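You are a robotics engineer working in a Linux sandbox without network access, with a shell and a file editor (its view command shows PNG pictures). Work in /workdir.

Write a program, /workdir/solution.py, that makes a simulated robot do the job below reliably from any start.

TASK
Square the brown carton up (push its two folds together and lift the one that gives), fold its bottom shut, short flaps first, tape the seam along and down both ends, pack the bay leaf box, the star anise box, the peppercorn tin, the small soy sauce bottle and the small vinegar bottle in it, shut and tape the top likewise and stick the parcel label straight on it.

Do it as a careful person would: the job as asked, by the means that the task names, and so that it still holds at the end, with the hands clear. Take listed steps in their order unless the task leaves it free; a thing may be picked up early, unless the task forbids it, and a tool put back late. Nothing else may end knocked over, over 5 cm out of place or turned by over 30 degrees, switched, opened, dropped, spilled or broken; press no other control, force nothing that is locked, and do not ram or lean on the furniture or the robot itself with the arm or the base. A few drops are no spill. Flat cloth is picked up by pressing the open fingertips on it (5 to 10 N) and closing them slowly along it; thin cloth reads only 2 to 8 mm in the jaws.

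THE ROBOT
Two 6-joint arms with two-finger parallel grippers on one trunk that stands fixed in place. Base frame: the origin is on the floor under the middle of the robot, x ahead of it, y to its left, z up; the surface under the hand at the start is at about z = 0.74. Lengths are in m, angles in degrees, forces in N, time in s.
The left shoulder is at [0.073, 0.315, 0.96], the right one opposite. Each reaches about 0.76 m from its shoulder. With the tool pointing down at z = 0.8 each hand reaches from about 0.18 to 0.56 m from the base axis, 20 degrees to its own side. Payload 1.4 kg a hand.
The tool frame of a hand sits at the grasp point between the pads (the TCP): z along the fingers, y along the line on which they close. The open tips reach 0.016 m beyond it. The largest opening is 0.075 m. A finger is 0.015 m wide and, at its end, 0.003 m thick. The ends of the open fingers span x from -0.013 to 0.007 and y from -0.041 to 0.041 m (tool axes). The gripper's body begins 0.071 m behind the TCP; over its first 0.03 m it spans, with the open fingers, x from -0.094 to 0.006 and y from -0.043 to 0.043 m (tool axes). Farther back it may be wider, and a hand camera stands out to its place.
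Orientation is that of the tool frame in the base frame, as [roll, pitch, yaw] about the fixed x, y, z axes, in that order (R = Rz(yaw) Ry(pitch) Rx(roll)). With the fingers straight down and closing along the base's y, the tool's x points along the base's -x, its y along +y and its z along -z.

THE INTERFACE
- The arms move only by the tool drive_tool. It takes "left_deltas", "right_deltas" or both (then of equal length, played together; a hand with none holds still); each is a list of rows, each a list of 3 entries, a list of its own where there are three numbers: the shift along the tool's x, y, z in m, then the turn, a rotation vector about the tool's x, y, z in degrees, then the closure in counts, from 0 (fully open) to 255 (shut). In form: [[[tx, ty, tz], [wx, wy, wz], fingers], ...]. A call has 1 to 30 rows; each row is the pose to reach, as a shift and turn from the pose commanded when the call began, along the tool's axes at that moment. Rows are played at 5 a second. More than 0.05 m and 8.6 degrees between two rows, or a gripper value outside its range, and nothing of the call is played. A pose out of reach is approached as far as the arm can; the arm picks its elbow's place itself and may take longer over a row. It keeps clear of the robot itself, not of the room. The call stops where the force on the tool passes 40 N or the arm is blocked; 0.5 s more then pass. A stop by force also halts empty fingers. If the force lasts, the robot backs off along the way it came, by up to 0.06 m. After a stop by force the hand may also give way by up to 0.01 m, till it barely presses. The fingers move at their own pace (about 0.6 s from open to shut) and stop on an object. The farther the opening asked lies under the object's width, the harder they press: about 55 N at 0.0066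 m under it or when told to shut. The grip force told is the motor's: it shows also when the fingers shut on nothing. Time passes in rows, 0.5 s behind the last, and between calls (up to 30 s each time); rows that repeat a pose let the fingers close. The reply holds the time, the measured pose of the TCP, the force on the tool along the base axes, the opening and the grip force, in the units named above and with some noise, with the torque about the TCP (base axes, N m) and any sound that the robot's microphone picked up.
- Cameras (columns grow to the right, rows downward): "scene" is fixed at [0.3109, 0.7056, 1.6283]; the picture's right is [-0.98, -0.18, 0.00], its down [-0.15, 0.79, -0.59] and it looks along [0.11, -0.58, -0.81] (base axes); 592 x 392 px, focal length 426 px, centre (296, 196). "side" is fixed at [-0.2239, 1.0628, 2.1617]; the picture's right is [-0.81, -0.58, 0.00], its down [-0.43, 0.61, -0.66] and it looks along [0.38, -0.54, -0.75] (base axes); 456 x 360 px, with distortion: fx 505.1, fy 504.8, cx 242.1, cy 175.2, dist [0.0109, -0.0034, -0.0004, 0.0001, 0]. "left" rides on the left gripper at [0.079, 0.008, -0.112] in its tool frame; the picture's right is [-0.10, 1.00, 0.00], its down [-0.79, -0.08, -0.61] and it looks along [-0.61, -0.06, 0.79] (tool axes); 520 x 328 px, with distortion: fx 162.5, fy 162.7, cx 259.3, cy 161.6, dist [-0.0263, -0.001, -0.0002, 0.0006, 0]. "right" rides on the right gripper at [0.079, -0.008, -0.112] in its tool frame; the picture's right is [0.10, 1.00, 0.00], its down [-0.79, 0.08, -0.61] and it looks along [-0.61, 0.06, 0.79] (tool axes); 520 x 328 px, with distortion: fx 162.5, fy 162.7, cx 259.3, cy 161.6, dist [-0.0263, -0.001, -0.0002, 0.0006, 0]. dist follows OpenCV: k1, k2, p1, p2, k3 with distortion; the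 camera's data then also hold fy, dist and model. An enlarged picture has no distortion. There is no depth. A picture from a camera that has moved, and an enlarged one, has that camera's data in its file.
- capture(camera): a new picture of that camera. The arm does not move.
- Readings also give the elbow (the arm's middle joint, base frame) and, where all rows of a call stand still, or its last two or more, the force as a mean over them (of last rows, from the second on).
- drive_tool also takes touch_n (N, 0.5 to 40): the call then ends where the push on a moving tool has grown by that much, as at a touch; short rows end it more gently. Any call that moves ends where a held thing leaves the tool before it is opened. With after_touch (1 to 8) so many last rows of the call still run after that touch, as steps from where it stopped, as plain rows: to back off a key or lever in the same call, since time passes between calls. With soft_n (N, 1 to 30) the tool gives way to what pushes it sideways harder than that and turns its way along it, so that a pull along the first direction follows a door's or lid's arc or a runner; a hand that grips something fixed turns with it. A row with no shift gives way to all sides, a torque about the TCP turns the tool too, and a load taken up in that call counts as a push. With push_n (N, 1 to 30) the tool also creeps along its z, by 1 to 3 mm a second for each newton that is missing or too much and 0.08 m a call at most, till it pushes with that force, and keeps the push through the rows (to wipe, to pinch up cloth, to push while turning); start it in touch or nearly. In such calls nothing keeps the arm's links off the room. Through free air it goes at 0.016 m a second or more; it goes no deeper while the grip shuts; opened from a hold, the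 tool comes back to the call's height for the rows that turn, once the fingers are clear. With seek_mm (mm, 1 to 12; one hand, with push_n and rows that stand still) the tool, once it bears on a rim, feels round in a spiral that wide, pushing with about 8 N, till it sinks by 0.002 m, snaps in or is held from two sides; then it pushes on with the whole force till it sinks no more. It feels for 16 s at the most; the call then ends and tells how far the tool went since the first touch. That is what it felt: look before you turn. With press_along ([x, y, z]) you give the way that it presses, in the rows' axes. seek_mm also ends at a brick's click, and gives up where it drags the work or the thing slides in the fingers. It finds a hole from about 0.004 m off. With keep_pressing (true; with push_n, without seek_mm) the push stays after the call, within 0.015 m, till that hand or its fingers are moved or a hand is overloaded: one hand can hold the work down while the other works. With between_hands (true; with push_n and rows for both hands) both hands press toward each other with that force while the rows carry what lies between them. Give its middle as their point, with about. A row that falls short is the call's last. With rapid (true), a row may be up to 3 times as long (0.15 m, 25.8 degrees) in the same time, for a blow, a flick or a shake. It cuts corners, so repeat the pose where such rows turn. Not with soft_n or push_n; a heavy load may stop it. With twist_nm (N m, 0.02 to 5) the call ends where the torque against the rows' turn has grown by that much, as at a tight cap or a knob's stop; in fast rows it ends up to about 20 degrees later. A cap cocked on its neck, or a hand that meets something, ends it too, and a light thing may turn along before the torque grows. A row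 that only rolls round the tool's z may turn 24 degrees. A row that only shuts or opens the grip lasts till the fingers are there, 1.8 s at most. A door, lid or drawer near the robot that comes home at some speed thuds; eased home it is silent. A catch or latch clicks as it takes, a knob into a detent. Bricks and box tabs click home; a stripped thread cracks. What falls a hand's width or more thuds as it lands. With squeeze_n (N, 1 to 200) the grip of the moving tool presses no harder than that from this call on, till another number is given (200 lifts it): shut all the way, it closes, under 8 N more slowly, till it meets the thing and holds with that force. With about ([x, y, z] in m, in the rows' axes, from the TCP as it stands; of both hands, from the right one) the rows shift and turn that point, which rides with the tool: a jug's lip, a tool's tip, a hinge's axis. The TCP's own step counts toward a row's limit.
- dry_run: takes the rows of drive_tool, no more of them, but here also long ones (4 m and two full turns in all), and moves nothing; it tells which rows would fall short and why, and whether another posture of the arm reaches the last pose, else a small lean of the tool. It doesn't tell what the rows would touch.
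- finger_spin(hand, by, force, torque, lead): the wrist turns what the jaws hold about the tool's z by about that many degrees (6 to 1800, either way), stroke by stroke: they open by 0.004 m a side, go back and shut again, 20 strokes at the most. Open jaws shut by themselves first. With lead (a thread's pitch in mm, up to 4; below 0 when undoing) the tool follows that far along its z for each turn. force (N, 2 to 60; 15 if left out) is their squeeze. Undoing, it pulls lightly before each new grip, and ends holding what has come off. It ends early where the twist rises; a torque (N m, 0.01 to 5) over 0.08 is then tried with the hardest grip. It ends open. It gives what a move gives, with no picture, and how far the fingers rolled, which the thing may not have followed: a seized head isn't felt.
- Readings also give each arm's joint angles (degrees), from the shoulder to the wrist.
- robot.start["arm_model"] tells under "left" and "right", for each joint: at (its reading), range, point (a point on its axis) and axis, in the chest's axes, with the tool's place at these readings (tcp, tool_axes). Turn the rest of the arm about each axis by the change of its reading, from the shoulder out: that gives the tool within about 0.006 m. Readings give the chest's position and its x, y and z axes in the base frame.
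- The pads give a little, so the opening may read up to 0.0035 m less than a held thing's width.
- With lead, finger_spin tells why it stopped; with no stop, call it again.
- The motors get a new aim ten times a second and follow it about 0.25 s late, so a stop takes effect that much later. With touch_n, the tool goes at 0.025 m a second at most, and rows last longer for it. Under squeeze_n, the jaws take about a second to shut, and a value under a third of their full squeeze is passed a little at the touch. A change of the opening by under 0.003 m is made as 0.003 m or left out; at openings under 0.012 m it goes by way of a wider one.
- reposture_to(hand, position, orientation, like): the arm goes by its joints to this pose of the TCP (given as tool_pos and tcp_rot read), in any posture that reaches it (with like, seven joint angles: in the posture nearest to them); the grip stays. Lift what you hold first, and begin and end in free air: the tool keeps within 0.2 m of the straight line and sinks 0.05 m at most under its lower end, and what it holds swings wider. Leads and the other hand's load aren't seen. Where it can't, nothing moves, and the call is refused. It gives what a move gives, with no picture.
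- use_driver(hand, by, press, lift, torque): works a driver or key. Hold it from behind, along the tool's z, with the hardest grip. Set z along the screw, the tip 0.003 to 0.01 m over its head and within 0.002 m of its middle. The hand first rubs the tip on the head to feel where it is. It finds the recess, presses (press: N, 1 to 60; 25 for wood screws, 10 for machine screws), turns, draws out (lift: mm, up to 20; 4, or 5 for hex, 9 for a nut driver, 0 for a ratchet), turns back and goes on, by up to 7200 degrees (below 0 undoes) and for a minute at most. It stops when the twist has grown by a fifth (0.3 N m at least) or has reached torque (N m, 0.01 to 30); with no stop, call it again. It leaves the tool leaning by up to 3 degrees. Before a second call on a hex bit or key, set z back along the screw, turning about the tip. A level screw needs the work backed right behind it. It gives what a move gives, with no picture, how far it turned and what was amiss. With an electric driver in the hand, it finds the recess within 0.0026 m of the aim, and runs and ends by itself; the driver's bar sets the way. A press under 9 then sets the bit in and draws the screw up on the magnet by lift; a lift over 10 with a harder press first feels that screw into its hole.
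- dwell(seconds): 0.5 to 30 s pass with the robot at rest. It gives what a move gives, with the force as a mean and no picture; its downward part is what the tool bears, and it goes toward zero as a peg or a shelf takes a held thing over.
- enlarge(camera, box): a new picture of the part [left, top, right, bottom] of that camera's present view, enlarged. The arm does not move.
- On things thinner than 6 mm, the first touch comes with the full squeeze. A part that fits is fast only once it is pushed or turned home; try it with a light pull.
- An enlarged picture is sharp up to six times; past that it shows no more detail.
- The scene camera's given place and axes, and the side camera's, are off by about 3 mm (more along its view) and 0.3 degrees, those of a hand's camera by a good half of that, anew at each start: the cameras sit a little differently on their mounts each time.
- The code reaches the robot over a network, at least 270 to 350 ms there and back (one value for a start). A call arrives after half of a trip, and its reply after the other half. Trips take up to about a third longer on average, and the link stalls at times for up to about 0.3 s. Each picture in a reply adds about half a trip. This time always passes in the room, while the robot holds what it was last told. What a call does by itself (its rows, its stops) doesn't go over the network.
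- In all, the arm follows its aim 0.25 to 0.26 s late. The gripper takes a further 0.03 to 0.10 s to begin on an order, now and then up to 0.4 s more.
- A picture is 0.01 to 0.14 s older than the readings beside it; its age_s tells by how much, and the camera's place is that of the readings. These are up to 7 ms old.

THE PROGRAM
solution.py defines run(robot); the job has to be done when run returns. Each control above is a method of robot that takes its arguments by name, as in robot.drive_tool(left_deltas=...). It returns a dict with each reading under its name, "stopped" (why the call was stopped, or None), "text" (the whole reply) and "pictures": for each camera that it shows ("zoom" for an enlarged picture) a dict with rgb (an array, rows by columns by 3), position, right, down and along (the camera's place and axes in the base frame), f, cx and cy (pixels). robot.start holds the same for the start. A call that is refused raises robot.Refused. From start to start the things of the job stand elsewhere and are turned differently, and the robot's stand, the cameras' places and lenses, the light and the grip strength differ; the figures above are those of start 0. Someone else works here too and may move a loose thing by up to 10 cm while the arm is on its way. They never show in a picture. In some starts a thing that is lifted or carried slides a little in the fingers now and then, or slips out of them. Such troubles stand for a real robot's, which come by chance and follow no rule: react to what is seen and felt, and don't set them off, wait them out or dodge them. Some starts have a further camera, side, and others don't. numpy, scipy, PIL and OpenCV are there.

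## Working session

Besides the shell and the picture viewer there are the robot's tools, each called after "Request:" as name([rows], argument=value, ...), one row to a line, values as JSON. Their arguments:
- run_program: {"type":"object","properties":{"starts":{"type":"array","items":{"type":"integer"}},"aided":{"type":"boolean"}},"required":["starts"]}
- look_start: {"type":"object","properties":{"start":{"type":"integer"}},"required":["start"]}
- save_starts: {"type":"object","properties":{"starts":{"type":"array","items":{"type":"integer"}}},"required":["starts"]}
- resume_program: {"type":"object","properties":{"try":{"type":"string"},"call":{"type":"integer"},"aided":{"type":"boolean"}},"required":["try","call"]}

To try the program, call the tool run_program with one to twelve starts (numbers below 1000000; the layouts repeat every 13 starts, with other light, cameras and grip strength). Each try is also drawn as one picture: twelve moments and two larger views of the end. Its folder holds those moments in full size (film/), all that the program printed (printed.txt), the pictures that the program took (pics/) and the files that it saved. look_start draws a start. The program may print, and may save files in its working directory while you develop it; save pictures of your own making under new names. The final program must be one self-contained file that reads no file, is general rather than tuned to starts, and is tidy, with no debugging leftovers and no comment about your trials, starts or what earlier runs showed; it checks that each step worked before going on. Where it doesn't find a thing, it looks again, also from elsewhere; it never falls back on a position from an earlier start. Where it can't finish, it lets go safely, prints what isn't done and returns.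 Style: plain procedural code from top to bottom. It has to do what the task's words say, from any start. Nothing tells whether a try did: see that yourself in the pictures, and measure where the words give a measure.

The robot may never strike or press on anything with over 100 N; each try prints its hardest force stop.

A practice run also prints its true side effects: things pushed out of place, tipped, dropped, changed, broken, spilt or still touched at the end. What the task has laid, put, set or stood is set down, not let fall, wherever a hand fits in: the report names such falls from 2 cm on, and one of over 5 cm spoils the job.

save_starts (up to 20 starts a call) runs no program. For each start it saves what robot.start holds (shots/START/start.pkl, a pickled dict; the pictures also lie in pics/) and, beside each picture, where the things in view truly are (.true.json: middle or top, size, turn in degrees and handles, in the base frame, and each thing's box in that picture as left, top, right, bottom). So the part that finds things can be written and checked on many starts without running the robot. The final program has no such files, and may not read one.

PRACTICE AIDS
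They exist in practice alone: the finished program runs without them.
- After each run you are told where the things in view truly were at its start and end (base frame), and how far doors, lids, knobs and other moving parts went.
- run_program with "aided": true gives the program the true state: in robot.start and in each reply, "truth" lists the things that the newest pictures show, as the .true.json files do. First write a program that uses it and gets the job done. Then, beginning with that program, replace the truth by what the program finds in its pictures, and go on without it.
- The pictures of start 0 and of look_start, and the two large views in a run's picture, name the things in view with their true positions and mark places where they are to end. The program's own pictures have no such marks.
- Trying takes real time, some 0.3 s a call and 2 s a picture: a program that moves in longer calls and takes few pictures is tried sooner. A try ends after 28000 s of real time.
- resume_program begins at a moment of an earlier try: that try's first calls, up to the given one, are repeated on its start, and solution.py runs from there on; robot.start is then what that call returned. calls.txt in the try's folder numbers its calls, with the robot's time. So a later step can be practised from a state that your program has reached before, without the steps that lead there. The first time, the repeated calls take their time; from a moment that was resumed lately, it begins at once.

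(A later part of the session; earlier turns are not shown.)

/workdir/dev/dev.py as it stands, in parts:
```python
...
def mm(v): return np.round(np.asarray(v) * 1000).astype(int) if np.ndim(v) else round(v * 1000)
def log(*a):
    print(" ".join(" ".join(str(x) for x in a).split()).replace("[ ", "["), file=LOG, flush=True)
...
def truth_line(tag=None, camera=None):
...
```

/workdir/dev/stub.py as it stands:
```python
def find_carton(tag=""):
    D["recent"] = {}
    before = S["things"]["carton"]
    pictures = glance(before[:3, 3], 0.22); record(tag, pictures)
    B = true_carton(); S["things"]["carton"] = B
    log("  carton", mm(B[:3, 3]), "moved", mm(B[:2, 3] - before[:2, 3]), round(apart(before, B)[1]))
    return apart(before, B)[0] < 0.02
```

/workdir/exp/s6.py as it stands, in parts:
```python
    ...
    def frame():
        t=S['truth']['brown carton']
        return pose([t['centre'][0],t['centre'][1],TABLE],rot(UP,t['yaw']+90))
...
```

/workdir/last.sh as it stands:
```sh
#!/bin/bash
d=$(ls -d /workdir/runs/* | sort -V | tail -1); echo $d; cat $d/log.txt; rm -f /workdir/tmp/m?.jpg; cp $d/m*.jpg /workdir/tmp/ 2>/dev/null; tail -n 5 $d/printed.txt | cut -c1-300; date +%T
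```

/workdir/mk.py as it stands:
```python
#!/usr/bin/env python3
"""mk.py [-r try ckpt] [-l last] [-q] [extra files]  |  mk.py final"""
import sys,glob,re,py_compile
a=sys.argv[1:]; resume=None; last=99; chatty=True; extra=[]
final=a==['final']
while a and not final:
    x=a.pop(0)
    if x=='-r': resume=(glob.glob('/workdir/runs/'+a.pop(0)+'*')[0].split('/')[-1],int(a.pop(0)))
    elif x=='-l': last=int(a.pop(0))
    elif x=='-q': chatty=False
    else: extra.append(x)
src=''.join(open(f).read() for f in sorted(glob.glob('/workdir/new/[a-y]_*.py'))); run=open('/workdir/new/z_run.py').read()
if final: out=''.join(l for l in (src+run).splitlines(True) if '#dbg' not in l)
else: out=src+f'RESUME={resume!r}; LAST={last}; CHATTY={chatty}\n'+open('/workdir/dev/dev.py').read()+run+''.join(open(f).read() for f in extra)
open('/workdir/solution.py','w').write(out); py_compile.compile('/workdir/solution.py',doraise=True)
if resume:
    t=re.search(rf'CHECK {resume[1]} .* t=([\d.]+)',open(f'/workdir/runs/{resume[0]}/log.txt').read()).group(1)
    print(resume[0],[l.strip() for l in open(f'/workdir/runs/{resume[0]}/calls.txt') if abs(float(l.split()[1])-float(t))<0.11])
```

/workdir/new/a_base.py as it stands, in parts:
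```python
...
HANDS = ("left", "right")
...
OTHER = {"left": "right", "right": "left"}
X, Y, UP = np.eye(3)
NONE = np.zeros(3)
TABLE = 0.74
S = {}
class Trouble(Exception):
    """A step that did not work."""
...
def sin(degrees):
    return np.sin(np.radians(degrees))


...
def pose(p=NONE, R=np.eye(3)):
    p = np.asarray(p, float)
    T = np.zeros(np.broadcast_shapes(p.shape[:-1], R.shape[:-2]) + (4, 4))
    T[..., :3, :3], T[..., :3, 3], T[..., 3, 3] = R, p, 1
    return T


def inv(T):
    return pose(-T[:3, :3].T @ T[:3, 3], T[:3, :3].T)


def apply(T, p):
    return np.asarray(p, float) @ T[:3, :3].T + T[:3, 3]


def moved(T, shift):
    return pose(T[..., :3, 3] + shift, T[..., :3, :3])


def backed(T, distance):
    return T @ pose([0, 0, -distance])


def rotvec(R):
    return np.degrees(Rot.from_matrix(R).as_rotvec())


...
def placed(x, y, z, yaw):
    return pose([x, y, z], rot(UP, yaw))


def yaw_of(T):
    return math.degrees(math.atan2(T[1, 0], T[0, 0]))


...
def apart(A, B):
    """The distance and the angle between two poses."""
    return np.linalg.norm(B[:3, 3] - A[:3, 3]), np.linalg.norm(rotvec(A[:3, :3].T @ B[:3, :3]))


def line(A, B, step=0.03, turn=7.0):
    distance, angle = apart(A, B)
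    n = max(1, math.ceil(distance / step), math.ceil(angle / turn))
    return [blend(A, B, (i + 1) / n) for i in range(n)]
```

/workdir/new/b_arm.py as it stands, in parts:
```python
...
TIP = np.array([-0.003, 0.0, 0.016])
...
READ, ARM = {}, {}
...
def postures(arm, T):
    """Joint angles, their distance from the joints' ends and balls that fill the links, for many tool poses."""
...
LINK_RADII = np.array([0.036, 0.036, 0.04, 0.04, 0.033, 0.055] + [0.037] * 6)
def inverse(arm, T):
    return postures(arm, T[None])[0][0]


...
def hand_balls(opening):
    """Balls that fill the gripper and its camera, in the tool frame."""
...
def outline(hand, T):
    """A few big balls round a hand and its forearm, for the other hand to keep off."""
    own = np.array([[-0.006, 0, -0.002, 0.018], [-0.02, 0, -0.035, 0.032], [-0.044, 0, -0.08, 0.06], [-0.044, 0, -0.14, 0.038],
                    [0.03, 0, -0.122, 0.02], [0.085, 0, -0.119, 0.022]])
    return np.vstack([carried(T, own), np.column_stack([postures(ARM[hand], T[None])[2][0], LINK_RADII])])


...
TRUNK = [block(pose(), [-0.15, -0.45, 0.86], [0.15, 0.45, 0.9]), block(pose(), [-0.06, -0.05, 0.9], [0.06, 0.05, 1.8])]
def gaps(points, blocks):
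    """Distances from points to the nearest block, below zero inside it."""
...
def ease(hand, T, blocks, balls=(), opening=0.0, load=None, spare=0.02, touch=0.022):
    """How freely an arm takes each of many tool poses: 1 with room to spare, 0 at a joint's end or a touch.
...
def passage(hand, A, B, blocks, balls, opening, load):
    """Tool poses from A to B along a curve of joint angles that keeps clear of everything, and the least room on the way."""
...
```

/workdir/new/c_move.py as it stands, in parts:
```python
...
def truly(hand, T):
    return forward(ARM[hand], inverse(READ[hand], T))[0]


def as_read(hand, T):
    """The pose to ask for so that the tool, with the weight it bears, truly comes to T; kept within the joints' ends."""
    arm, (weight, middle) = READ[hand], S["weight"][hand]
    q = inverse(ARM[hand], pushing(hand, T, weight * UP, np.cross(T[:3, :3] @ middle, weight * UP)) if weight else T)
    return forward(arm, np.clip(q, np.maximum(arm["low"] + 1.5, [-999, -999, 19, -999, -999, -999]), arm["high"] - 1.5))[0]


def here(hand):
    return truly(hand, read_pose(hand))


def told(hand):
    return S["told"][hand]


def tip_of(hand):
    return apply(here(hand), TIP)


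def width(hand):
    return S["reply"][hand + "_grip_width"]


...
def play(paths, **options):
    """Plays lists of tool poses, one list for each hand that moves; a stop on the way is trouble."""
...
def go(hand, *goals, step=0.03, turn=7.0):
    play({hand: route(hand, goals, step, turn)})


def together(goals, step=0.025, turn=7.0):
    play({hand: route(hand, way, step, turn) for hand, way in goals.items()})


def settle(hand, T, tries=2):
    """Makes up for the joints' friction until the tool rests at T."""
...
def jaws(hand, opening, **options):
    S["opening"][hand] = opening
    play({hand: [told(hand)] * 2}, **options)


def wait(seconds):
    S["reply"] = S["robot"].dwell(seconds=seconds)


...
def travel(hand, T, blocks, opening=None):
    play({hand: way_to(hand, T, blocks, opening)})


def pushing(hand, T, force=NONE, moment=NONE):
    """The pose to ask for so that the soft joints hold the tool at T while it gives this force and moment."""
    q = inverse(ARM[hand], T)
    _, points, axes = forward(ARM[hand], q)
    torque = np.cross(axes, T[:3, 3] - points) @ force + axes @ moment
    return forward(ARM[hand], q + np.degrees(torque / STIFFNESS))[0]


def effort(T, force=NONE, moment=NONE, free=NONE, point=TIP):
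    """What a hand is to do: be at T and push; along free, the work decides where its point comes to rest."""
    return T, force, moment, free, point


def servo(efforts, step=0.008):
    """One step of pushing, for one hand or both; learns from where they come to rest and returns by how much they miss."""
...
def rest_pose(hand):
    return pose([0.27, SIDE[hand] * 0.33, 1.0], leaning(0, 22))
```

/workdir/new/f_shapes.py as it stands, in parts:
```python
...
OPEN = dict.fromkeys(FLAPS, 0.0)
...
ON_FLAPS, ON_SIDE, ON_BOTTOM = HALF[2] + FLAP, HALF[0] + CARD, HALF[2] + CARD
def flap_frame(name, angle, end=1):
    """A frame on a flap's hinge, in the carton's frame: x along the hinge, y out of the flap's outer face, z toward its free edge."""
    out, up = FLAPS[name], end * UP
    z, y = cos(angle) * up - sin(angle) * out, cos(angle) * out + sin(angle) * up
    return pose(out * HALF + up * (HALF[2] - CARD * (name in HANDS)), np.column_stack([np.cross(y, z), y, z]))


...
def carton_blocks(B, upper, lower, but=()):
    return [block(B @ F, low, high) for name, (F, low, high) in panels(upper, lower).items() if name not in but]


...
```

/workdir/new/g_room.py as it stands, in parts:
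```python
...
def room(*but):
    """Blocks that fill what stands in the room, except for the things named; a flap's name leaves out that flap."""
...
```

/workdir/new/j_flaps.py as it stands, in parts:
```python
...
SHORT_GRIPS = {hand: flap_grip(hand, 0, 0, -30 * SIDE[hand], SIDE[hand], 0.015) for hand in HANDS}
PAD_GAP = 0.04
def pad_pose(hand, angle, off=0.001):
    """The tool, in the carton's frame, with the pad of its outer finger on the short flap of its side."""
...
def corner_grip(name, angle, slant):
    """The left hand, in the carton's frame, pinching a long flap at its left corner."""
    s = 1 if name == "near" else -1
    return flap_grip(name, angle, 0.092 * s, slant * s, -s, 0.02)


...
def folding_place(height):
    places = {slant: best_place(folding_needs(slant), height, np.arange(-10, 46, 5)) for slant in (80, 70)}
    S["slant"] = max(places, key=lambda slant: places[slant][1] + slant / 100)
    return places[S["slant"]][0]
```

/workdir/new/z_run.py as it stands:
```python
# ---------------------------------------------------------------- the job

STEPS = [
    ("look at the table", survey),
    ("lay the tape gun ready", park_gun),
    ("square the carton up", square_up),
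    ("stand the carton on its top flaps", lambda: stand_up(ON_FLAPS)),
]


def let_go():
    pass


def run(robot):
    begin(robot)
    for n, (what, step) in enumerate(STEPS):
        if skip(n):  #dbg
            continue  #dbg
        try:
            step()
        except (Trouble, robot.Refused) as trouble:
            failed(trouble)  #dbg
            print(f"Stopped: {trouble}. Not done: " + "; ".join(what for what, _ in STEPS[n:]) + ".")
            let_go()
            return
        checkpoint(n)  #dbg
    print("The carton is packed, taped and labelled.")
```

```bash
cd /workdir; cat >> new/j_flaps.py <<'EOF'
def pinch(grips, squeeze, look_first=True):
    """Grips flaps of the standing carton, given for each hand as the tool's pose in the carton's frame."""
    for _ in range(5):
        for hand, grip in grips.items():
            travel(hand, backed(S["things"]["carton"] @ grip, 0.06), room(), 0.045)
        if look_first and not find_carton("pinch"):
            continue
        goals = {hand: S["things"]["carton"] @ grip for hand, grip in grips.items()}
        together({hand: [backed(T, 0.05)] for hand, T in goals.items()})
        for hand, T in goals.items():
            settle(hand, backed(T, 0.05))
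        together({hand: [told(hand) @ pose([0, 0, 0.05])] for hand in grips}, 0.012)
        S["opening"].update(dict.fromkeys(grips, 0.0))
        play({hand: [told(hand)] * 2 for hand in grips}, squeeze_n=squeeze)
        log("  pinch", *[(hand, width(hand), mm(tip_of(hand) - apply(T, TIP))) for hand, T in goals.items()], truth_line())  #dbg
        if all(0.0015 < width(hand) < 0.006 for hand in grips):
            return
        let_flaps_go(grips, 0.045)
    raise Trouble("a flap of the carton could not be gripped")


def let_flaps_go(hands, opening):
    S["opening"].update(dict.fromkeys(hands, opening))
    play({hand: [told(hand)] * 2 for hand in hands})
    together({hand: [backed(here(hand), 0.06)] for hand in hands}, 0.015)


def push_short_flap(hand, angles, held):
    """Folds the short flap that a hand pinches with the pad of its outer finger, while the other hand holds the carton at the grip held."""
    B = S["things"]["carton"]
    jaws(hand, PAD_GAP)
    go(hand, B @ pad_pose(hand, 0, 0.019), step=0.012)
    S["trim"][hand] = NONE
    for angle in angles:
        force = -np.interp(angle, [0, 12, 40, 75, 100, 140], [0, 1.5, 6.5, 6.5, 5, 5.5]) * (B @ flap_frame(hand, angle))[:3, 1]
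        misses = servo({hand: effort(B @ pad_pose(hand, angle), force), OTHER[hand]: effort(B @ held, -2 * UP - force * (X + Y), free=UP)})
        if angle in (48, 90, angles[-1]): log("  push", hand, angle, *[mm(m) for m in misses.values()], truth_line())  #dbg
    S["upper"][hand] = 90


def roll_long_flap(name, angles, most=0):
    """Turns the long flap that the left hand pinches through angles; most is how far it has been bent before."""
    B = S["things"]["carton"]
    for angle in angles:
        most = max(most, angle)
        moment = max(0, min(0.4, 0.015 * most) - 0.0125 * (most - angle))
        down, hinge = 7.5 * moment, (B @ flap_frame(name, angle))[:3, 0]
        miss = servo({"left": effort(B @ corner_grip(name, angle, S["slant"]), -down * UP, hinge * (moment - down * 0.056 * sin(angle)), UP)})["left"]
    log("  roll", name, angle, mm(miss), truth_line())  #dbg
    S["upper"][name] = angle


def fold_flaps(height, then_to):
    """Folds the standing carton's upper short flaps in and creases the long ones, which stay half shut, and takes it to a place."""
    find_carton("fold")
    W = folding_place(height)
    pinch(SHORT_GRIPS, 30)
    B = S["things"]["carton"]
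    for T in line(B, W, 0.02, 5.0) + [W]:
        servo({hand: effort(T @ SHORT_GRIPS[hand], -1.5 * UP, free=UP) for hand in HANDS})
    S["things"]["carton"] = W
    log("  placed", mm(W[:3, 3]), round(yaw_of(W)), truth_line("placed"))  #dbg
    push_short_flap("left", (0, 12, 24, 36, 48, 62, 76, 90, 105, 120, 134, 146, 150), SHORT_GRIPS["right"])
    wait(12)
    together({"left": [W @ pad_pose("left", angle) for angle in (120, 95, 70)] + [moved(W @ pad_pose("left", 70), 0.07 * UP)],
              "right": [W @ SHORT_GRIPS["right"]]}, 0.015)
    pinch({"left": corner_grip("far", 0, S["slant"])}, 55)
    push_short_flap("right", (0, 12, 24, 36, 48, 62, 76, 90, 100), corner_grip("far", 0, S["slant"]))
    roll_long_flap("far", (12, 24, 36, 45))
    go("right", moved(told("right"), W[:3, :3] @ [0, -0.02, 0.09]), step=0.015)
    travel("right", rest_pose("right"), room())
    roll_long_flap("far", (56, 66, 76, 80))
    wait(10)
    roll_long_flap("far", (62, 46), 80)
    let_flaps_go(["left"], 0.025)
    pinch({"left": corner_grip("near", 0, S["slant"])}, 55)
    roll_long_flap("near", (12, 24, 36, 48, 58, 68, 76, 80))
    wait(10)
    roll_long_flap("near", (62, 46), 80)
    for S["things"]["carton"] in line(S["things"]["carton"], then_to, 0.025, 8.0):
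        roll_long_flap("near", (46,), 80)
    let_flaps_go(["left"], 0.025)
    log("  folded", truth_line("folded"))  #dbg


EOF
python3 - <<'EOF'
s=open('new/z_run.py').read()
s=s.replace('''ON_FLAPS)),
]''','''ON_FLAPS)),
    ("fold its bottom flaps", lambda: fold_flaps(ON_FLAPS, placed(0.46, -0.09, TABLE + ON_FLAPS, 55))),
]''')
open('new/z_run.py','w').write(s)
EOF
./mk.py -r 073 3 dev/stub.py
```

```text
073_start0 ['171 429.8 s dwell']
```

Request:
resume_program(try="073_start0", call=171, aided=true)

```text
start 0: the program ran to its end; ended at 640 s after 138 calls; force stops 0; side effects: none; picture: runs/075_start0/film.png
truly, at the start (base frame, m): brown carton middle [0.419, 0.047, 0.742], turned -91.0 degrees; bay leaf box middle [0.67, 0.404, 0.76], turned 139.0 degrees; brown carton inside top [0.375, 0.048, 0.818], turned -91.0 degrees; star anise box middle [0.585, 0.306, 0.764], turned 139.0 degrees; peppercorn tin middle [0.497, 0.33, 0.772], turned 139.0 degrees; small soy sauce bottle middle [0.633, 0.49, 0.784], turned 139.0 degrees; small vinegar bottle middle [0.564, 0.41, 0.784], turned 139.0 degrees; parcel label middle [0.461, -0.459, 0.815], turned -94.0 degrees; label feeder middle [0.487, -0.461, 0.777], turned -94.0 degrees; red tape gun middle [0.469, -0.287, 0.769], turned -4.0 degrees; brown carton right bottom flap middle [0.33, -0.136, 0.744], turned to -0.0 degrees (shut 90.0, open 0.0); brown carton back bottom flap middle [0.327, -0.101, 0.751], turned to 0.0 degrees (shut 90.0, open 0.0); brown carton back wall middle [0.416, -0.103, 0.751], turned to 178.0 degrees (shut 90.0, open 0.0); brown carton back top flap middle [0.504, -0.105, 0.751], turned to 0.0 degrees (shut 90.0, open 0.0)
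truly, at the end (base frame, m): bay leaf box middle [0.67, 0.404, 0.76], turned 139.0 degrees; brown carton inside top [0.25, -0.164, 0.818], turned -91.0 degrees; star anise box middle [0.585, 0.306, 0.764], turned 139.0 degrees; peppercorn tin middle [0.497, 0.33, 0.772], turned 139.0 degrees; small soy sauce bottle middle [0.633, 0.49, 0.784], turned 139.0 degrees; small vinegar bottle middle [0.564, 0.41, 0.784], turned 139.0 degrees; parcel label middle [0.461, -0.459, 0.815], turned -94.0 degrees; brown carton back bottom flap middle [0.21, -0.157, 0.878], turned to 27.5 degrees (shut 90.0, open 0.0); brown carton right wall middle [0.292, -0.273, 0.819], turned to 92.3 degrees (shut 90.0, open 0.0); brown carton left bottom flap middle [0.25, -0.087, 0.82], turned to 89.8 degrees (shut 90.0, open 0.0); brown carton back wall middle [0.295, -0.158, 0.895], turned to 87.7 degrees (shut 90.0, open 0.0); brown carton left wall middle [0.297, -0.05, 0.819], turned to 92.3 degrees (shut 90.0, open 0.0); brown carton right bottom flap middle [0.24, -0.235, 0.817], turned to 79.6 degrees (shut 90.0, open 0.0); brown carton right top flap middle [0.377, -0.275, 0.819], turned to 0.0 degrees (shut 90.0, open 0.0); brown carton back top flap middle [0.384, -0.16, 0.895], turned to 1.2 degrees (shut 90.0, open 0.0); brown carton left top flap middle [0.382, -0.052, 0.819], turned to 0.9 degrees (shut 90.0, open 0.0)
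truly, parts that move: brown carton right bottom flap turns from 90 (shut) to 0 (open) degrees: -0 at the start, -1.4 to 109.7 on the way, 79.6 at the end; brown carton back bottom flap turns from 90 (shut) to 0 (open) degrees: 0 at the start, -2.2 to 54.5 on the way, 27.5 at the end; brown carton back wall turns from 90 (shut) to 0 (open) degrees: 178 at the start, 46.8 to 178 on the way, 87.7 at the end; brown carton back top flap turns from 90 (shut) to 0 (open) degrees: 0 at the start, 0 to 1.2 on the way, 1.2 at the end; brown carton left bottom flap turns from 90 (shut) to 0 (open) degrees: 0 at the start, 0 to 150.7 on the way, 89.8 at the end; brown carton left wall turns from 90 (shut) to 0 (open) degrees: 2 at the start, 2 to 133.2 on the way, 92.3 at the end; brown carton front bottom flap turns from 90 (shut) to 0 (open) degrees: 0 at the start, -1.3 to 1.1 on the way, 1.1 at the end; brown carton left top flap turns from 90 (shut) to 0 (open) degrees: 0 at the start, 0 to 0.9 on the way, 0.9 at the end
Stopped: a flap of the carton could not be gripped. Not done: fold its bottom flaps.
```

```bash
cd /workdir; ./last.sh | cut -c1-170
```

```text
/workdir/runs/075_start0
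carton [428 -134 866] moved [1 14] 0
place [0.428 -0.147] 0 score 0.68
place [0.403 -0.16 ] 5 score 0.66
carton [428 -134 866] moved [0 0] 0
pinch ('left', 0.003, array([1, -1, 6])) ('right', 0.003, array([1, -1, 0])) c=[428 -135 911] y=0 t=0 lw=90 B:l0,r-0,f0,b1 T:r0
placed [428 -148 866] 0 c=[429 -144 911] y=0 t=0 lw=90 B:l0,r-1,f0,b1 T:r0
push left 48 [1 -5 1] [-1 1 0] c=[424 -148 911] y=1 t=0 lw=89 B:l48,r-1,f0,b1 T:r0
push left 90 [1 2 -9] [-1 -3 0] c=[424 -148 911] y=1 t=0 lw=89 B:l101,r-1,f0,b1 T:l0
push left 150 [-3 3 -1] [0 -2 0] c=[422 -143 911] y=2 t=0 lw=87 B:l150,r-1,f0,b1 T:l0
travel left room -0.34
carton [422 -144 866] moved [-5 4] 2
pinch ('left', 0.0027, array([-3, 1, 9])) c=[419 -144 912] y=3 t=0 lw=87 B:l92,r-0,f0,b1 T:r0
push right 48 [-1 1 -2] [-1 -1 8] c=[420 -142 911] y=1 t=0 lw=87 B:l92,r45,f0,b0 T:r0
push right 90 [0 -2 4] [1 2 8] c=[420 -142 911] y=1 t=0 lw=87 B:l92,r83,f0,b0 T:r0
push right 100 [1 0 -1] [1 2 8] c=[420 -142 911] y=1 t=0 lw=87 B:l92,r100,f0,b0 T:r0
roll far 45 [6 1 9] c=[436 -144 913] y=5 t=0 lw=87 B:l92,r110,f-0,b43 T:f-2
roll far 80 [-4 -1 40] c=[433 -164 926] y=0 t=0 lw=92 B:l91,r86,f-1,b54 T:l1,b1
roll far 46 [9 2 42] c=[453 -162 929] y=2 t=0 lw=92 B:l91,r80,f-1,b28 T:l1,b1
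carton [241 -164 866] moved [-181 -20] 3
carton [241 -164 866] moved [0 0] 0
pinch ('left', 0.0, array([0, 1, -1])) c=[241 -164 818] y=-1 t=0 lw=92 B:l90,r80,b28 T:r0,b1
travel left room 0.18
carton [241 -164 866] moved [0 0] 0
pinch ('left', 0.0, array([0, 1, 2])) c=[241 -164 818] y=-1 t=0 lw=92 B:l90,r80,f1,b28 T:r0,b1
travel left room 0.19
carton [241 -164 866] moved [0 0] 0
pinch ('left', 0.0, array([-4, 1, -1])) c=[241 -164 818] y=-1 t=0 lw=92 B:l90,r80,f1,b28 T:r0,b1
travel left room 0.16
carton [241 -164 866] moved [0 0] 0
pinch ('left', 0.0, array([1, 1, 2])) c=[241 -164 818] y=-1 t=0 lw=92 B:l90,r80,f1,b28 T:r0,b1
FAILED a flap of the carton could not be gripped [' step()', ' File "solution.py", line 1502, in <lambda>', ' ~~~~~~~~~~^^^^^^^^^^^^^^^^^^^^^^^^^^^^^^^^^^^^^^^^^^^^^^^^^^
Stopped: a flap of the carton could not be gripped. Not done: fold its bottom flaps.
19:47:57
```

```bash
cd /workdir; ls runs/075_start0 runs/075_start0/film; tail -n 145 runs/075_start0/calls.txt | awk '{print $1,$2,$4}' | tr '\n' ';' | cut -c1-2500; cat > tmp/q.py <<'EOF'
exec(open('/workdir/tmp/nl.py').read())
state,arm,read,d=pickle.load(open('/workdir/runs/073_start0/ck3.pkl','rb')); S.update(state); ARM.update(arm); READ.update(read)
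B=placed(0.422,-0.144,TABLE+ON_FLAPS,2)
for a in (0,24,45,56,66,80):
    T=B@corner_grip('far',a,80); m=min(.4,.015*a); P=pushing('left',T,-7.5*m*UP,(B@flap_frame('far',a))[:3,0]*(m-7.5*m*.056*sin(a)))
    up=dict(left=90,right=90,far=a,near=0)
    print(a,inverse(ARM['left'],T).round(),inverse(ARM['left'],P).round(),ease('left',T[None],carton_blocks(B,up,OPEN,['far']),(),0.004).round(2), apart(truly('left',as_read('left',P)),P))
print(READ['left']['low'],READ['left']['high'])
EOF
python3 tmp/q.py
```

```text
runs/075_start0:
calls.txt
film
film.png
log.txt
m0.jpg
pics
printed.txt
rec01.pkl
rec02.pkl
rec03.pkl
rec04.pkl
rec05.pkl
rec06.pkl
rec07.pkl
rec08.pkl
solution.py

runs/075_start0/film:
00_137s.png
01_168s.png
02_196s.png
03_244s.png
04_323s.png
05_405s.png
06_456s.png
07_483s.png
08_526s.png
09_553s.png
10_606s.png
11_640s.png
165 416.8 drive_tool;166 421.9 drive_tool;167 423.7 drive_tool;168 426.1 drive_tool;169 427.6 drive_tool;170 428.2 enlarge;171 429.8 dwell;172 430.2 enlarge;173 430.8 enlarge;174 431.4 capture;175 431.9 capture;176 438.3 drive_tool;177 444.0 drive_tool;178 444.4 enlarge;179 445.0 enlarge;180 445.6 capture;181 446.2 capture;182 447.5 drive_tool;183 448.5 drive_tool;184 449.6 drive_tool;185 450.7 drive_tool;186 452.6 drive_tool;187 456.1 drive_tool;188 456.4 capture;189 458.0 drive_tool;190 459.0 drive_tool;191 459.4 enlarge;192 461.2 drive_tool;193 463.2 drive_tool;194 464.8 drive_tool;195 466.3 drive_tool;196 467.8 drive_tool;197 469.3 drive_tool;198 470.6 drive_tool;199 471.0 capture;200 472.7 drive_tool;201 474.2 drive_tool;202 475.7 drive_tool;203 476.1 capture;204 477.5 drive_tool;205 478.8 drive_tool;206 480.3 drive_tool;207 481.4 drive_tool;208 482.5 drive_tool;209 483.0 capture;210 496.0 dwell;211 499.6 drive_tool;212 505.7 drive_tool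;213 506.1 enlarge;214 506.7 enlarge;215 507.3 capture;216 507.9 capture;217 509.2 drive_tool;218 510.3 drive_tool;219 512.2 drive_tool;220 513.8 drive_tool;221 514.2 capture;222 515.9 drive_tool;223 518.0 drive_tool;224 519.6 drive_tool;225 521.2 drive_tool;226 522.7 drive_tool;227 524.3 drive_tool;228 525.6 drive_tool;229 526.0 capture;230 527.5 drive_tool;231 528.9 drive_tool;232 530.2 drive_tool;233 530.6 capture;234 532.1 drive_tool;235 532.5 capture;236 534.2 drive_tool;237 535.7 drive_tool;238 537.2 drive_tool;239 538.6 drive_tool;240 539.0 capture;241 541.5 drive_tool;242 547.3 drive_tool;243 548.8 drive_tool;244 550.1 drive_tool;245 551.5 drive_tool;246 552.6 drive_tool;247 553.0 capture;248 564.0 dwell;249 565.7 drive_tool;250 567.3 drive_tool;251 567.7 capture;252 569.4 drive_tool;253 571.3 drive_tool;254 575.9 drive_tool;255 576.3 enlarge;256 576.9 enlarge;257 577.4 capture;258 578.0 capture;259 583.0 drive_tool;260 583.3 enlarge;261 583.9 enlarge;262 584.6 capture;263 585.2 capture;264 586.5 drive_tool;265 587.7 drive_tool;266 589.6 drive_tool;267 591.3 drive_tool;268 591.7 capture;269 593.6 drive_tool;270 595.5 drive_tool;271 597.0 drive_tool;272 597.4 enlarge;273 598.0 enlarge;274 598.6 capture;275 599.2 capture;276 600.5 drive_tool;277 601.6 drive_tool;278 603.5 drive_tool;279 605.2 drive_tool;280 605.6 capture;281 607.5 drive_tool;282 609.4 drive_tool;283 610.9 drive_tool;284 611.5 enlarge;285 612.1 enlarge;286 612.9 capture;287 613.4 capture;288 614.8 drive_tool;289 615.9 drive_tool;290 617.0 drive_too
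0 [ 23.  33.  95. -21.  26. -19.] [ 23.  33.  95. -21.  26. -19.] [0.81] (np.float64(0.0002054462271060621), np.float64(0.008776994615652704))
24 [ 27.  26. 111. -35.  32. -37.] [ 27.  27. 112. -34.  33. -38.] [0.89] (np.float64(0.0002518560135226421), np.float64(0.00890760697106121))
45 [ 29.  24. 123. -50.  38. -53.] [ 29.  25. 124. -48.  38. -54.] [0.94] (np.float64(0.00028021223378961864), np.float64(0.008800964198629024))
56 [ 31.  26. 128. -59.  40. -62.] [ 31.  27. 129. -57.  40. -63.] [0.87] (np.float64(0.00028843102437825816), np.float64(0.008688523380242289))
66 [ 32.  29. 131. -68.  42. -70.] [ 32.  30. 132. -65.  42. -70.] [0.77] (np.float64(0.00029094499213700565), np.float64(0.008558700169793789))
80 [ 33.  35. 133. -80.  43. -81.] [ 33.  36. 134. -77.  43. -82.] [0.45] (np.float64(0.00028644171316411144), np.float64(0.008330406103746626))
[-148.  -88.    2.  -88.    2. -118.] [173. 118. 175.  88. 178. 118.]
```

```bash
cd /workdir; python3 -c "
import cv2,numpy as np
ims=[cv2.imread(f'runs/075_start0/film/{n}.png') for n in ('08_526s','09_553s')]
print(ims[0].shape)
cv2.imwrite('tmp/v.jpg',np.hstack(ims))"
```

```text
(400, 640, 3)
```

View /workdir/tmp/v.jpg

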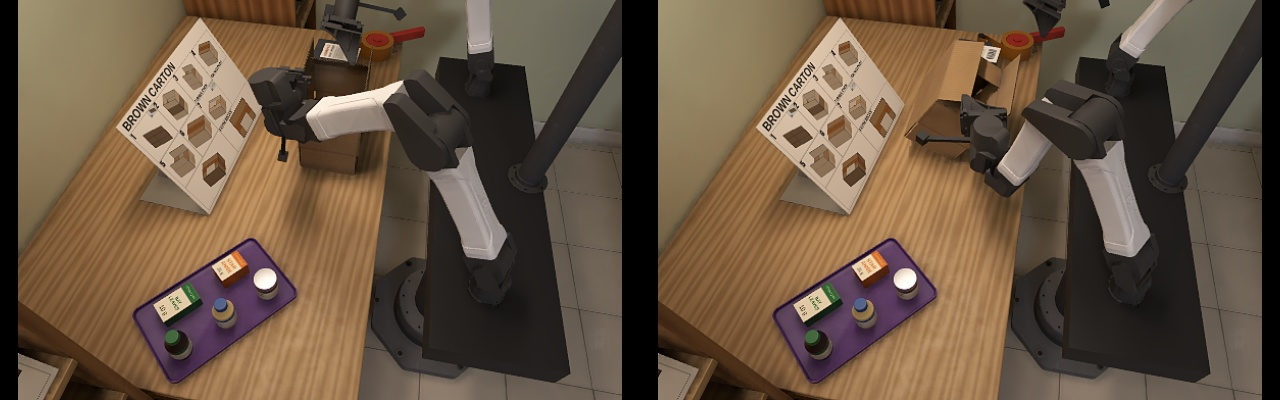

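```bash
cd /workdir
cat >> tmp/nl.py <<'EOF'
def mm(v): return np.round(np.asarray(v)*1000).astype(int)
def resume(run,n):
    state,arm,read,d=pickle.load(open(glob.glob(f'/workdir/runs/{run}*/ck{n}.pkl')[0],'rb')); S.update(state); ARM.update(arm); READ.update(read)
def why(hand,T,blocks,balls=(),opening=0.0,load=None):
    q,r,links=postures(ARM[hand],T[None]); own=hand_balls(opening)
    if load is not None: own=np.vstack([own,load])
    P=np.vstack([apply(T,own[:,:3]),links[0]]); R=np.r_[own[:,3],LINK_RADII]; out=[]
    for i,b in enumerate(list(blocks)+TRUNK):
        g=gaps(P,[b])-R; out.append((g.min(),f'block{i}',g.argmin()))
    for i,b in enumerate(balls):
        g=np.linalg.norm(P-b[:3],axis=1)-R-b[3]; out.append((g.min(),f'ball{i}',g.argmin()))
    return f"q={q[0].round()} room={r[0]:.0f} "+' '.join(f"{n}:{g*1000:.0f}@{('link%d'%(k-len(own))) if k>=len(own) else mm(own[k,:3])}" for g,n,k in sorted(out)[:3])
EOF
cat > tmp/q.py <<'EOF'
exec(open('/workdir/tmp/nl.py').read())
resume('073',3); B=S['things']['carton']=placed(0.428,-0.147,TABLE+ON_FLAPS,0); S['upper']['left']=90
balls=outline('right',B@SHORT_GRIPS['right'])
A=moved(B@pad_pose('left',70),0.07*UP); E=backed(B@corner_grip('far',0,80),0.06)
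print(why('left',A,room(),balls,0.045)); print(why('left',E,room(),balls,0.045)); print(len(room()))
P,r=passage('left',A,E,room(),balls,0.045,None); print(r)
for T in P: print(mm(apply(inv(B),apply(T,TIP))),why('left',T,room(),balls,0.045))
EOF
python3 tmp/q.py
```

```text
q=[43. 55. 14. 86. 77. 45.] room=-16 block19:41@[ 3 24 14] ball2:74@[-28 -28  -8] block16:78@[-47  31 -29]
q=[ 17.  32.  93.  -8.  18. -28.] room=16 block16:35@[ -9 -24  14] block10:65@[  3 -24  14] block9:67@[  3 -24  14]
26
-0.34063376457156913
[-35  49 140] q=[43. 53. 19. 82. 76. 41.] room=-11 block19:35@[ 3 24 14] block16:77@[-57  32 -40] block10:79@[ 3 24 14]
[-33  48 140] q=[42. 50. 26. 78. 75. 37.] room=-4 block19:37@[  3 -24  14] block16:75@[-47  31 -29] ball2:78@[-38 -29 -19]
[-33  48 140] q=[42. 47. 32. 73. 73. 32.] room=2 block19:36@[  3 -24  14] block16:73@[-47  31 -29] ball2:78@[-47 -31 -29]
[-32  49 139] q=[42. 44. 38. 69. 72. 28.] room=8 block19:34@[  3 -24  14] block16:72@[-47  31 -29] block10:76@[ 3 24 14]
[-33  52 137] q=[41. 40. 46. 63. 70. 22.] room=16 block19:31@[  3 -24  14] block16:71@[-47  31 -29] block10:74@[ 3 24 14]
[-34  56 134] q=[41. 36. 54. 57. 68. 15.] room=24 block19:26@[  3 -24  14] block16:70@[-47  31 -29] block10:71@[ 3 24 14]
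[-35  62 131] q=[40. 32. 62. 51. 65.  8.] room=32 block19:21@[  3 -24  14] block10:68@[ 3 24 14] block16:71@[-47  31 -29]
[-35  70 130] q=[39. 28. 70. 46. 61.  1.] room=40 block19:19@[  3 -24  14] block10:66@[ 3 24 14] block16:72@[-38  29 -19]
[-27  85 131] q=[36. 24. 77. 40. 56. -7.] room=47 block19:24@[  3 -24  14] block16:67@[-38  29 -19] block10:67@[ 3 24 14]
[  2 110 133] q=[ 29.  24.  80.  35.  48. -12.] room=46 block16:46@[-19  26   3] block19:52@[  2 -26   1] block10:70@[ 3 24 14]
[ 34 135 127] q=[ 23.  25.  82.  30.  41. -14.] room=39 block16:38@[-9 24 14] block10:72@[ 3 24 14] block9:73@[ 3 24 14]
[ 59 149 119] q=[ 19.  28.  85.  20.  34. -16.] room=32 block16:47@[-9 24 14] block15:72@[ 3 24 14] block10:73@[ 3 24 14]
[ 70 150 116] q=[ 17.  29.  87.  13.  30. -19.] room=28 block16:43@[ -9 -24  14] block15:71@[ 3 24 14] block9:72@[ 3 24 14]
[ 75 147 115] q=[ 17.  30.  89.   7.  26. -21.] room=24 block16:41@[ -9 -24  14] block15:70@[ 3 24 14] block9:72@[ 3 24 14]
[ 77 143 115] q=[ 17.  30.  90.   2.  23. -23.] room=21 block16:38@[ -9 -24  14] block15:69@[ 3 24 14] block10:70@[  3 -24  14]
[ 77 140 116] q=[ 17.  31.  91.  -2.  21. -25.] room=19 block16:36@[ -9 -24  14] block10:68@[  3 -24  14] block15:69@[ 3 24 14]
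[ 77 137 117] q=[ 17.  31.  92.  -5.  19. -27.] room=17 block16:35@[ -9 -24  14] block10:66@[  3 -24  14] block9:68@[  3 -24  14]
[ 77 135 117] q=[ 17.  32.  93.  -8.  18. -28.] room=16 block16:35@[ -9 -24  14] block10:65@[  3 -24  14] block9:67@[  3 -24  14]
```

```bash
cd /workdir; cat > tmp/ed.py <<'EOF'
s=open('new/j_flaps.py').read()
a=s.index('def pinch(')
s=s[:a]+'''def pinch(grips, squeeze):
    """Grips flaps of the standing carton, given for each hand as the tool's pose in the carton's frame."""
    for _ in range(5):
        for hand, grip in grips.items():
            travel(hand, backed(S["things"]["carton"] @ grip, 0.06), room(), 0.045)
        if not find_carton("pinch"):
            continue
        goals = {hand: S["things"]["carton"] @ grip for hand, grip in grips.items()}
        together({hand: [backed(T, 0.045), backed(T, 0.004)] for hand, T in goals.items()}, 0.012)
        for hand, T in goals.items():
            settle(hand, T, 4)
        S["opening"].update(dict.fromkeys(grips, 0.0))
        play({hand: [told(hand)] * 2 for hand in grips}, squeeze_n=squeeze)
        log("  pinch", *[(hand, width(hand), mm(tip_of(hand) - apply(T, TIP))) for hand, T in goals.items()], truth_line())  #dbg
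        if all(0.0015 < width(hand) < 0.006 for hand in grips):
            return
        let_flaps_go(grips, 0.045)
    raise Trouble("a flap of the carton could not be gripped")


def let_flaps_go(hands, opening):
    S["opening"].update(dict.fromkeys(hands, opening))
    play({hand: [told(hand)] * 2 for hand in hands})
    together({hand: [backed(told(hand), 0.06)] for hand in hands}, 0.015)


def push_short_flap(hand, angles, held):
    """Folds the short flap that a hand pinches with the pad of its outer finger, while the other hand holds the carton at the pose held."""
    B = S["things"]["carton"]
    jaws(hand, PAD_GAP)
    go(hand, B @ pad_pose(hand, 0, 0.019), step=0.012)
    S["trim"][hand] = NONE
    for angle in angles:
        force = -np.interp(angle, [0, 12, 40, 75, 100, 140], [0, 1.5, 6.5, 6.5, 5, 5.5]) * (B @ flap_frame(hand, angle))[:3, 1]
        misses = servo({hand: effort(B @ pad_pose(hand, angle), force), OTHER[hand]: effort(held, -2 * UP - force * (X + Y), free=UP)})
        if angle in (48, angles[-1]): log("  push", hand, angle, *[mm(m) for m in misses.values()], truth_line())  #dbg
    S["upper"][hand] = 90


def pinch_long_flap(name):
    """Pinches a long flap at its left corner; returns the tool's pose in that flap's frame."""
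    grip = corner_grip(name, 0, S["slant"])
    pinch({"left": grip}, 55)
    B, F = S["things"]["carton"], flap_frame(name, 0)
    miss = (B @ F)[:3, :3].T @ (here("left")[:3, 3] - (B @ grip)[:3, 3])
    S["things"]["carton"] = moved(B, miss[1] * (B @ F)[:3, 1])
    return moved(inv(F) @ grip, miss * (X + UP))


def roll_long_flap(name, grip, angles, most=0):
    """Turns the long flap that the left hand pinches through angles, pressing the carton down; most is how far it has been bent before."""
    path = []
    for angle in angles:
        most, F = max(most, angle), S["things"]["carton"] @ flap_frame(name, angle)
        moment = max(0, min(0.4, 0.015 * most) - 0.0125 * (most - angle))
        path.append(pushing("left", F @ grip, -18 * moment * UP, F[:3, 0] * moment * (1 - 18 * grip[2, 3] * sin(angle))))
    play({"left": path})
    log("  roll", name, angle, mm(here("left")[:3, 3] - (F @ grip)[:3, 3]), rotvec((F @ grip)[:3, :3].T @ here("left")[:3, :3]).round(), truth_line())  #dbg
    S["upper"][name] = angle


def crease_long_flap(name, grip, start):
    roll_long_flap(name, grip, np.arange(start, 81, 2.5))
    wait(10)
    roll_long_flap(name, grip, np.arange(76, 45, -3), 80)


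def fold_flaps(height, then_to):
    """Folds the standing carton's upper short flaps in and creases the long ones, which stay half shut, and takes it to a place."""
    find_carton("fold")
    W = folding_place(height)
    pinch(SHORT_GRIPS, 30)
    for T in line(S["things"]["carton"], W, 0.02, 5.0) + [W]:
        servo({hand: effort(T @ SHORT_GRIPS[hand], -1.5 * UP, free=UP) for hand in HANDS})
    S["things"]["carton"] = W
    log("  placed", mm(W[:3, 3]), round(yaw_of(W)), truth_line("placed"))  #dbg
    push_short_flap("left", (0, 12, 24, 36, 48, 62, 76, 90, 105, 120, 134, 146, 150), W @ SHORT_GRIPS["right"])
    wait(12)
    together({"left": [W @ pad_pose("left", angle) for angle in (120, 95, 70)] + [backed(W @ pad_pose("left", 70), 0.06)],
              "right": [W @ SHORT_GRIPS["right"]]}, 0.015)
    grip = pinch_long_flap("far")
    push_short_flap("right", (0, 12, 24, 36, 48, 62, 76, 90, 100), S["things"]["carton"] @ flap_frame("far", 0) @ grip)
    roll_long_flap("far", grip, np.arange(2.5, 46, 2.5))
    go("right", backed(told("right"), 0.09), step=0.015)
    travel("right", rest_pose("right"), room())
    crease_long_flap("far", grip, 47.5)
    let_flaps_go(["left"], 0.025)
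    grip = pinch_long_flap("near")
    crease_long_flap("near", grip, 2.5)
    play({"left": [T @ flap_frame("near", 46) @ grip for T in line(S["things"]["carton"], then_to, 0.008, 2.5)]})
    S["things"]["carton"] = then_to
    let_flaps_go(["left"], 0.025)
    log("  folded", truth_line("folded"))  #dbg


'''
open('new/j_flaps.py','w').write(s)
EOF
python3 tmp/ed.py; ./mk.py -r 073 3 dev/stub.py
```

```text
073_start0 ['171 429.8 s dwell']
```

Request:
resume_program(try="073_start0", call=171, aided=true)

```text
start 0: the program ran to its end; ended at 615 s after 92 calls; force stops 0; side effects: none; picture: runs/076_start0/film.png
truly, at the start (base frame, m): brown carton middle [0.419, 0.047, 0.742], turned -91.0 degrees; bay leaf box middle [0.67, 0.404, 0.76], turned 139.0 degrees; brown carton inside top [0.375, 0.048, 0.818], turned -91.0 degrees; star anise box middle [0.585, 0.306, 0.764], turned 139.0 degrees; peppercorn tin middle [0.497, 0.33, 0.772], turned 139.0 degrees; small soy sauce bottle middle [0.633, 0.49, 0.784], turned 139.0 degrees; small vinegar bottle middle [0.564, 0.41, 0.784], turned 139.0 degrees; parcel label middle [0.461, -0.459, 0.815], turned -94.0 degrees; label feeder middle [0.487, -0.461, 0.777], turned -94.0 degrees; red tape gun middle [0.469, -0.287, 0.769], turned -4.0 degrees; brown carton right bottom flap middle [0.33, -0.136, 0.744], turned to -0.0 degrees (shut 90.0, open 0.0); brown carton back bottom flap middle [0.327, -0.101, 0.751], turned to 0.0 degrees (shut 90.0, open 0.0); brown carton back wall middle [0.416, -0.103, 0.751], turned to 178.0 degrees (shut 90.0, open 0.0); brown carton back top flap middle [0.504, -0.105, 0.751], turned to 0.0 degrees (shut 90.0, open 0.0)
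truly, at the end (base frame, m): brown carton middle [0.43, -0.148, 0.866], turned -34.0 degrees; bay leaf box middle [0.67, 0.404, 0.76], turned 139.0 degrees; brown carton inside top [0.473, -0.085, 0.911], turned -34.0 degrees; star anise box middle [0.585, 0.306, 0.764], turned 139.0 degrees; peppercorn tin middle [0.497, 0.33, 0.772], turned 139.0 degrees; small soy sauce bottle middle [0.633, 0.49, 0.784], turned 139.0 degrees; small vinegar bottle middle [0.564, 0.41, 0.784], turned 139.0 degrees; parcel label middle [0.461, -0.459, 0.815], turned -94.0 degrees; brown carton left bottom flap middle [0.413, -0.044, 0.912], turned to 91.7 degrees (shut 90.0, open 0.0); brown carton left wall middle [0.381, -0.022, 0.866], turned to 89.3 degrees (shut 90.0, open 0.0); brown carton front bottom flap middle [0.445, -0.126, 0.944], turned to 45.4 degrees (shut 90.0, open 0.0); brown carton back bottom flap middle [0.503, -0.044, 0.945], turned to 43.3 degrees (shut 90.0, open 0.0); brown carton left top flap middle [0.382, -0.022, 0.782], turned to 0.1 degrees (shut 90.0, open 0.0); brown carton back wall middle [0.518, -0.022, 0.866], turned to 90.7 degrees (shut 90.0, open 0.0); brown carton right bottom flap middle [0.535, -0.127, 0.915], turned to 87.0 degrees (shut 90.0, open 0.0); brown carton front top flap middle [0.43, -0.148, 0.778], turned to 0.7 degrees (shut 90.0, open 0.0)
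truly, parts that move: brown carton right bottom flap turns from 90 (shut) to 0 (open) degrees: -0 at the start, -1.1 to 103 on the way, 87 at the end; brown carton back bottom flap turns from 90 (shut) to 0 (open) degrees: 0 at the start, -0.1 to 79 on the way, 43.3 at the end; brown carton back wall turns from 90 (shut) to 0 (open) degrees: 178 at the start, 89.3 to 178 on the way, 90.7 at the end; brown carton back top flap turns from 90 (shut) to 0 (open) degrees: 0 at the start, 0 to 2.6 on the way, 0.3 at the end; brown carton front bottom flap turns from 90 (shut) to 0 (open) degrees: 0.4 at the start, -1.9 to 80 on the way, 45.4 at the end; brown carton right wall turns from 90 (shut) to 0 (open) degrees: 84.8 at the start, 84.8 to 90.7 on the way, 90.1 at the end; brown carton left bottom flap turns from 90 (shut) to 0 (open) degrees: 0.2 at the start, 0.2 to 151.2 on the way, 91.7 at the end; brown carton left wall turns from 90 (shut) to 0 (open) degrees: 84.8 at the start, 84.8 to 90.7 on the way, 89.3 at the end
The carton is packed, taped and labelled.
```

```bash
cd /workdir; ./last.sh | cut -c1-170
```

```text
/workdir/runs/076_start0
carton [428 -134 866] moved [1 14] 0
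place [0.428 -0.147] 0 score 0.68
place [0.403 -0.16 ] 5 score 0.66
carton [428 -134 866] moved [0 0] 0
pinch ('left', 0.003, array([1, 0, 0])) ('right', 0.003, array([0, 0, -1])) c=[428 -134 911] y=0 t=0 lw=90 B:l0,r-0,f0,b1 T:l0
placed [428 -148 866] 0 c=[429 -145 911] y=0 t=0 lw=90 B:l1,r-1,f0,b1 T:l0
push left 48 [0 -4 0] [0 2 -1] c=[425 -147 911] y=1 t=0 lw=89 B:l48,r-0,f0,b1 T:r0
push left 150 [-3 3 0] [-1 -3 -1] c=[422 -144 911] y=2 t=0 lw=87 B:l151,r-1,f0,b1 T:l0
carton [423 -145 866] moved [-4 3] 2
pinch ('left', 0.0027, array([0, -1, 1])) c=[423 -145 911] y=2 t=0 lw=87 B:l93,r-0,f0,b0 T:r0
push right 48 [-1 0 -1] [-1 0 0] c=[421 -142 911] y=1 t=0 lw=87 B:l93,r42,f0,b0 T:r0
push right 100 [0 1 6] [1 3 -1] c=[421 -142 911] y=1 t=0 lw=87 B:l92,r91,f0,b-0 T:r0
roll far 45.0 [8 5 -1] [-2. 2. -3.] c=[435 -141 912] y=6 t=0 lw=87 B:l92,r103,f-2,b42 T:f-2
roll far 80.0 [4 5 -2] [0. 1. -2.] c=[427 -147 911] y=3 t=0 lw=91 B:l92,r89,f-1,b79 T:l0,b1
roll far 46 [1 0 -1] [-1. 0. 1.] c=[423 -152 911] y=3 t=0 lw=90 B:l92,r87,f-1,b47 T:l0,b0
carton [422 -152 866] moved [-1 -7] 1
pinch ('left', 0.0027, array([1, -1, 0])) c=[422 -152 911] y=3 t=0 lw=90 B:l92,r86,f-0,b44 T:l0,f1
roll near 80.0 [-2 2 -2] [-0. 0. 1.] c=[425 -151 911] y=4 t=0 lw=89 B:l92,r89,f79,b43 T:l0,f1
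roll near 46 [1 1 -1] [0. 0. -0.] c=[427 -150 911] y=4 t=0 lw=89 B:l92,r87,f46,b43 T:l0,f0
folded c=[464 -85 911] y=56 t=0 lw=89 B:l92,r87,f45,b43 T:l0,f1
CHECK 4 fold its bottom flaps t=614.6 cpu=4
The carton is packed, taped and labelled.
20:11:01
```

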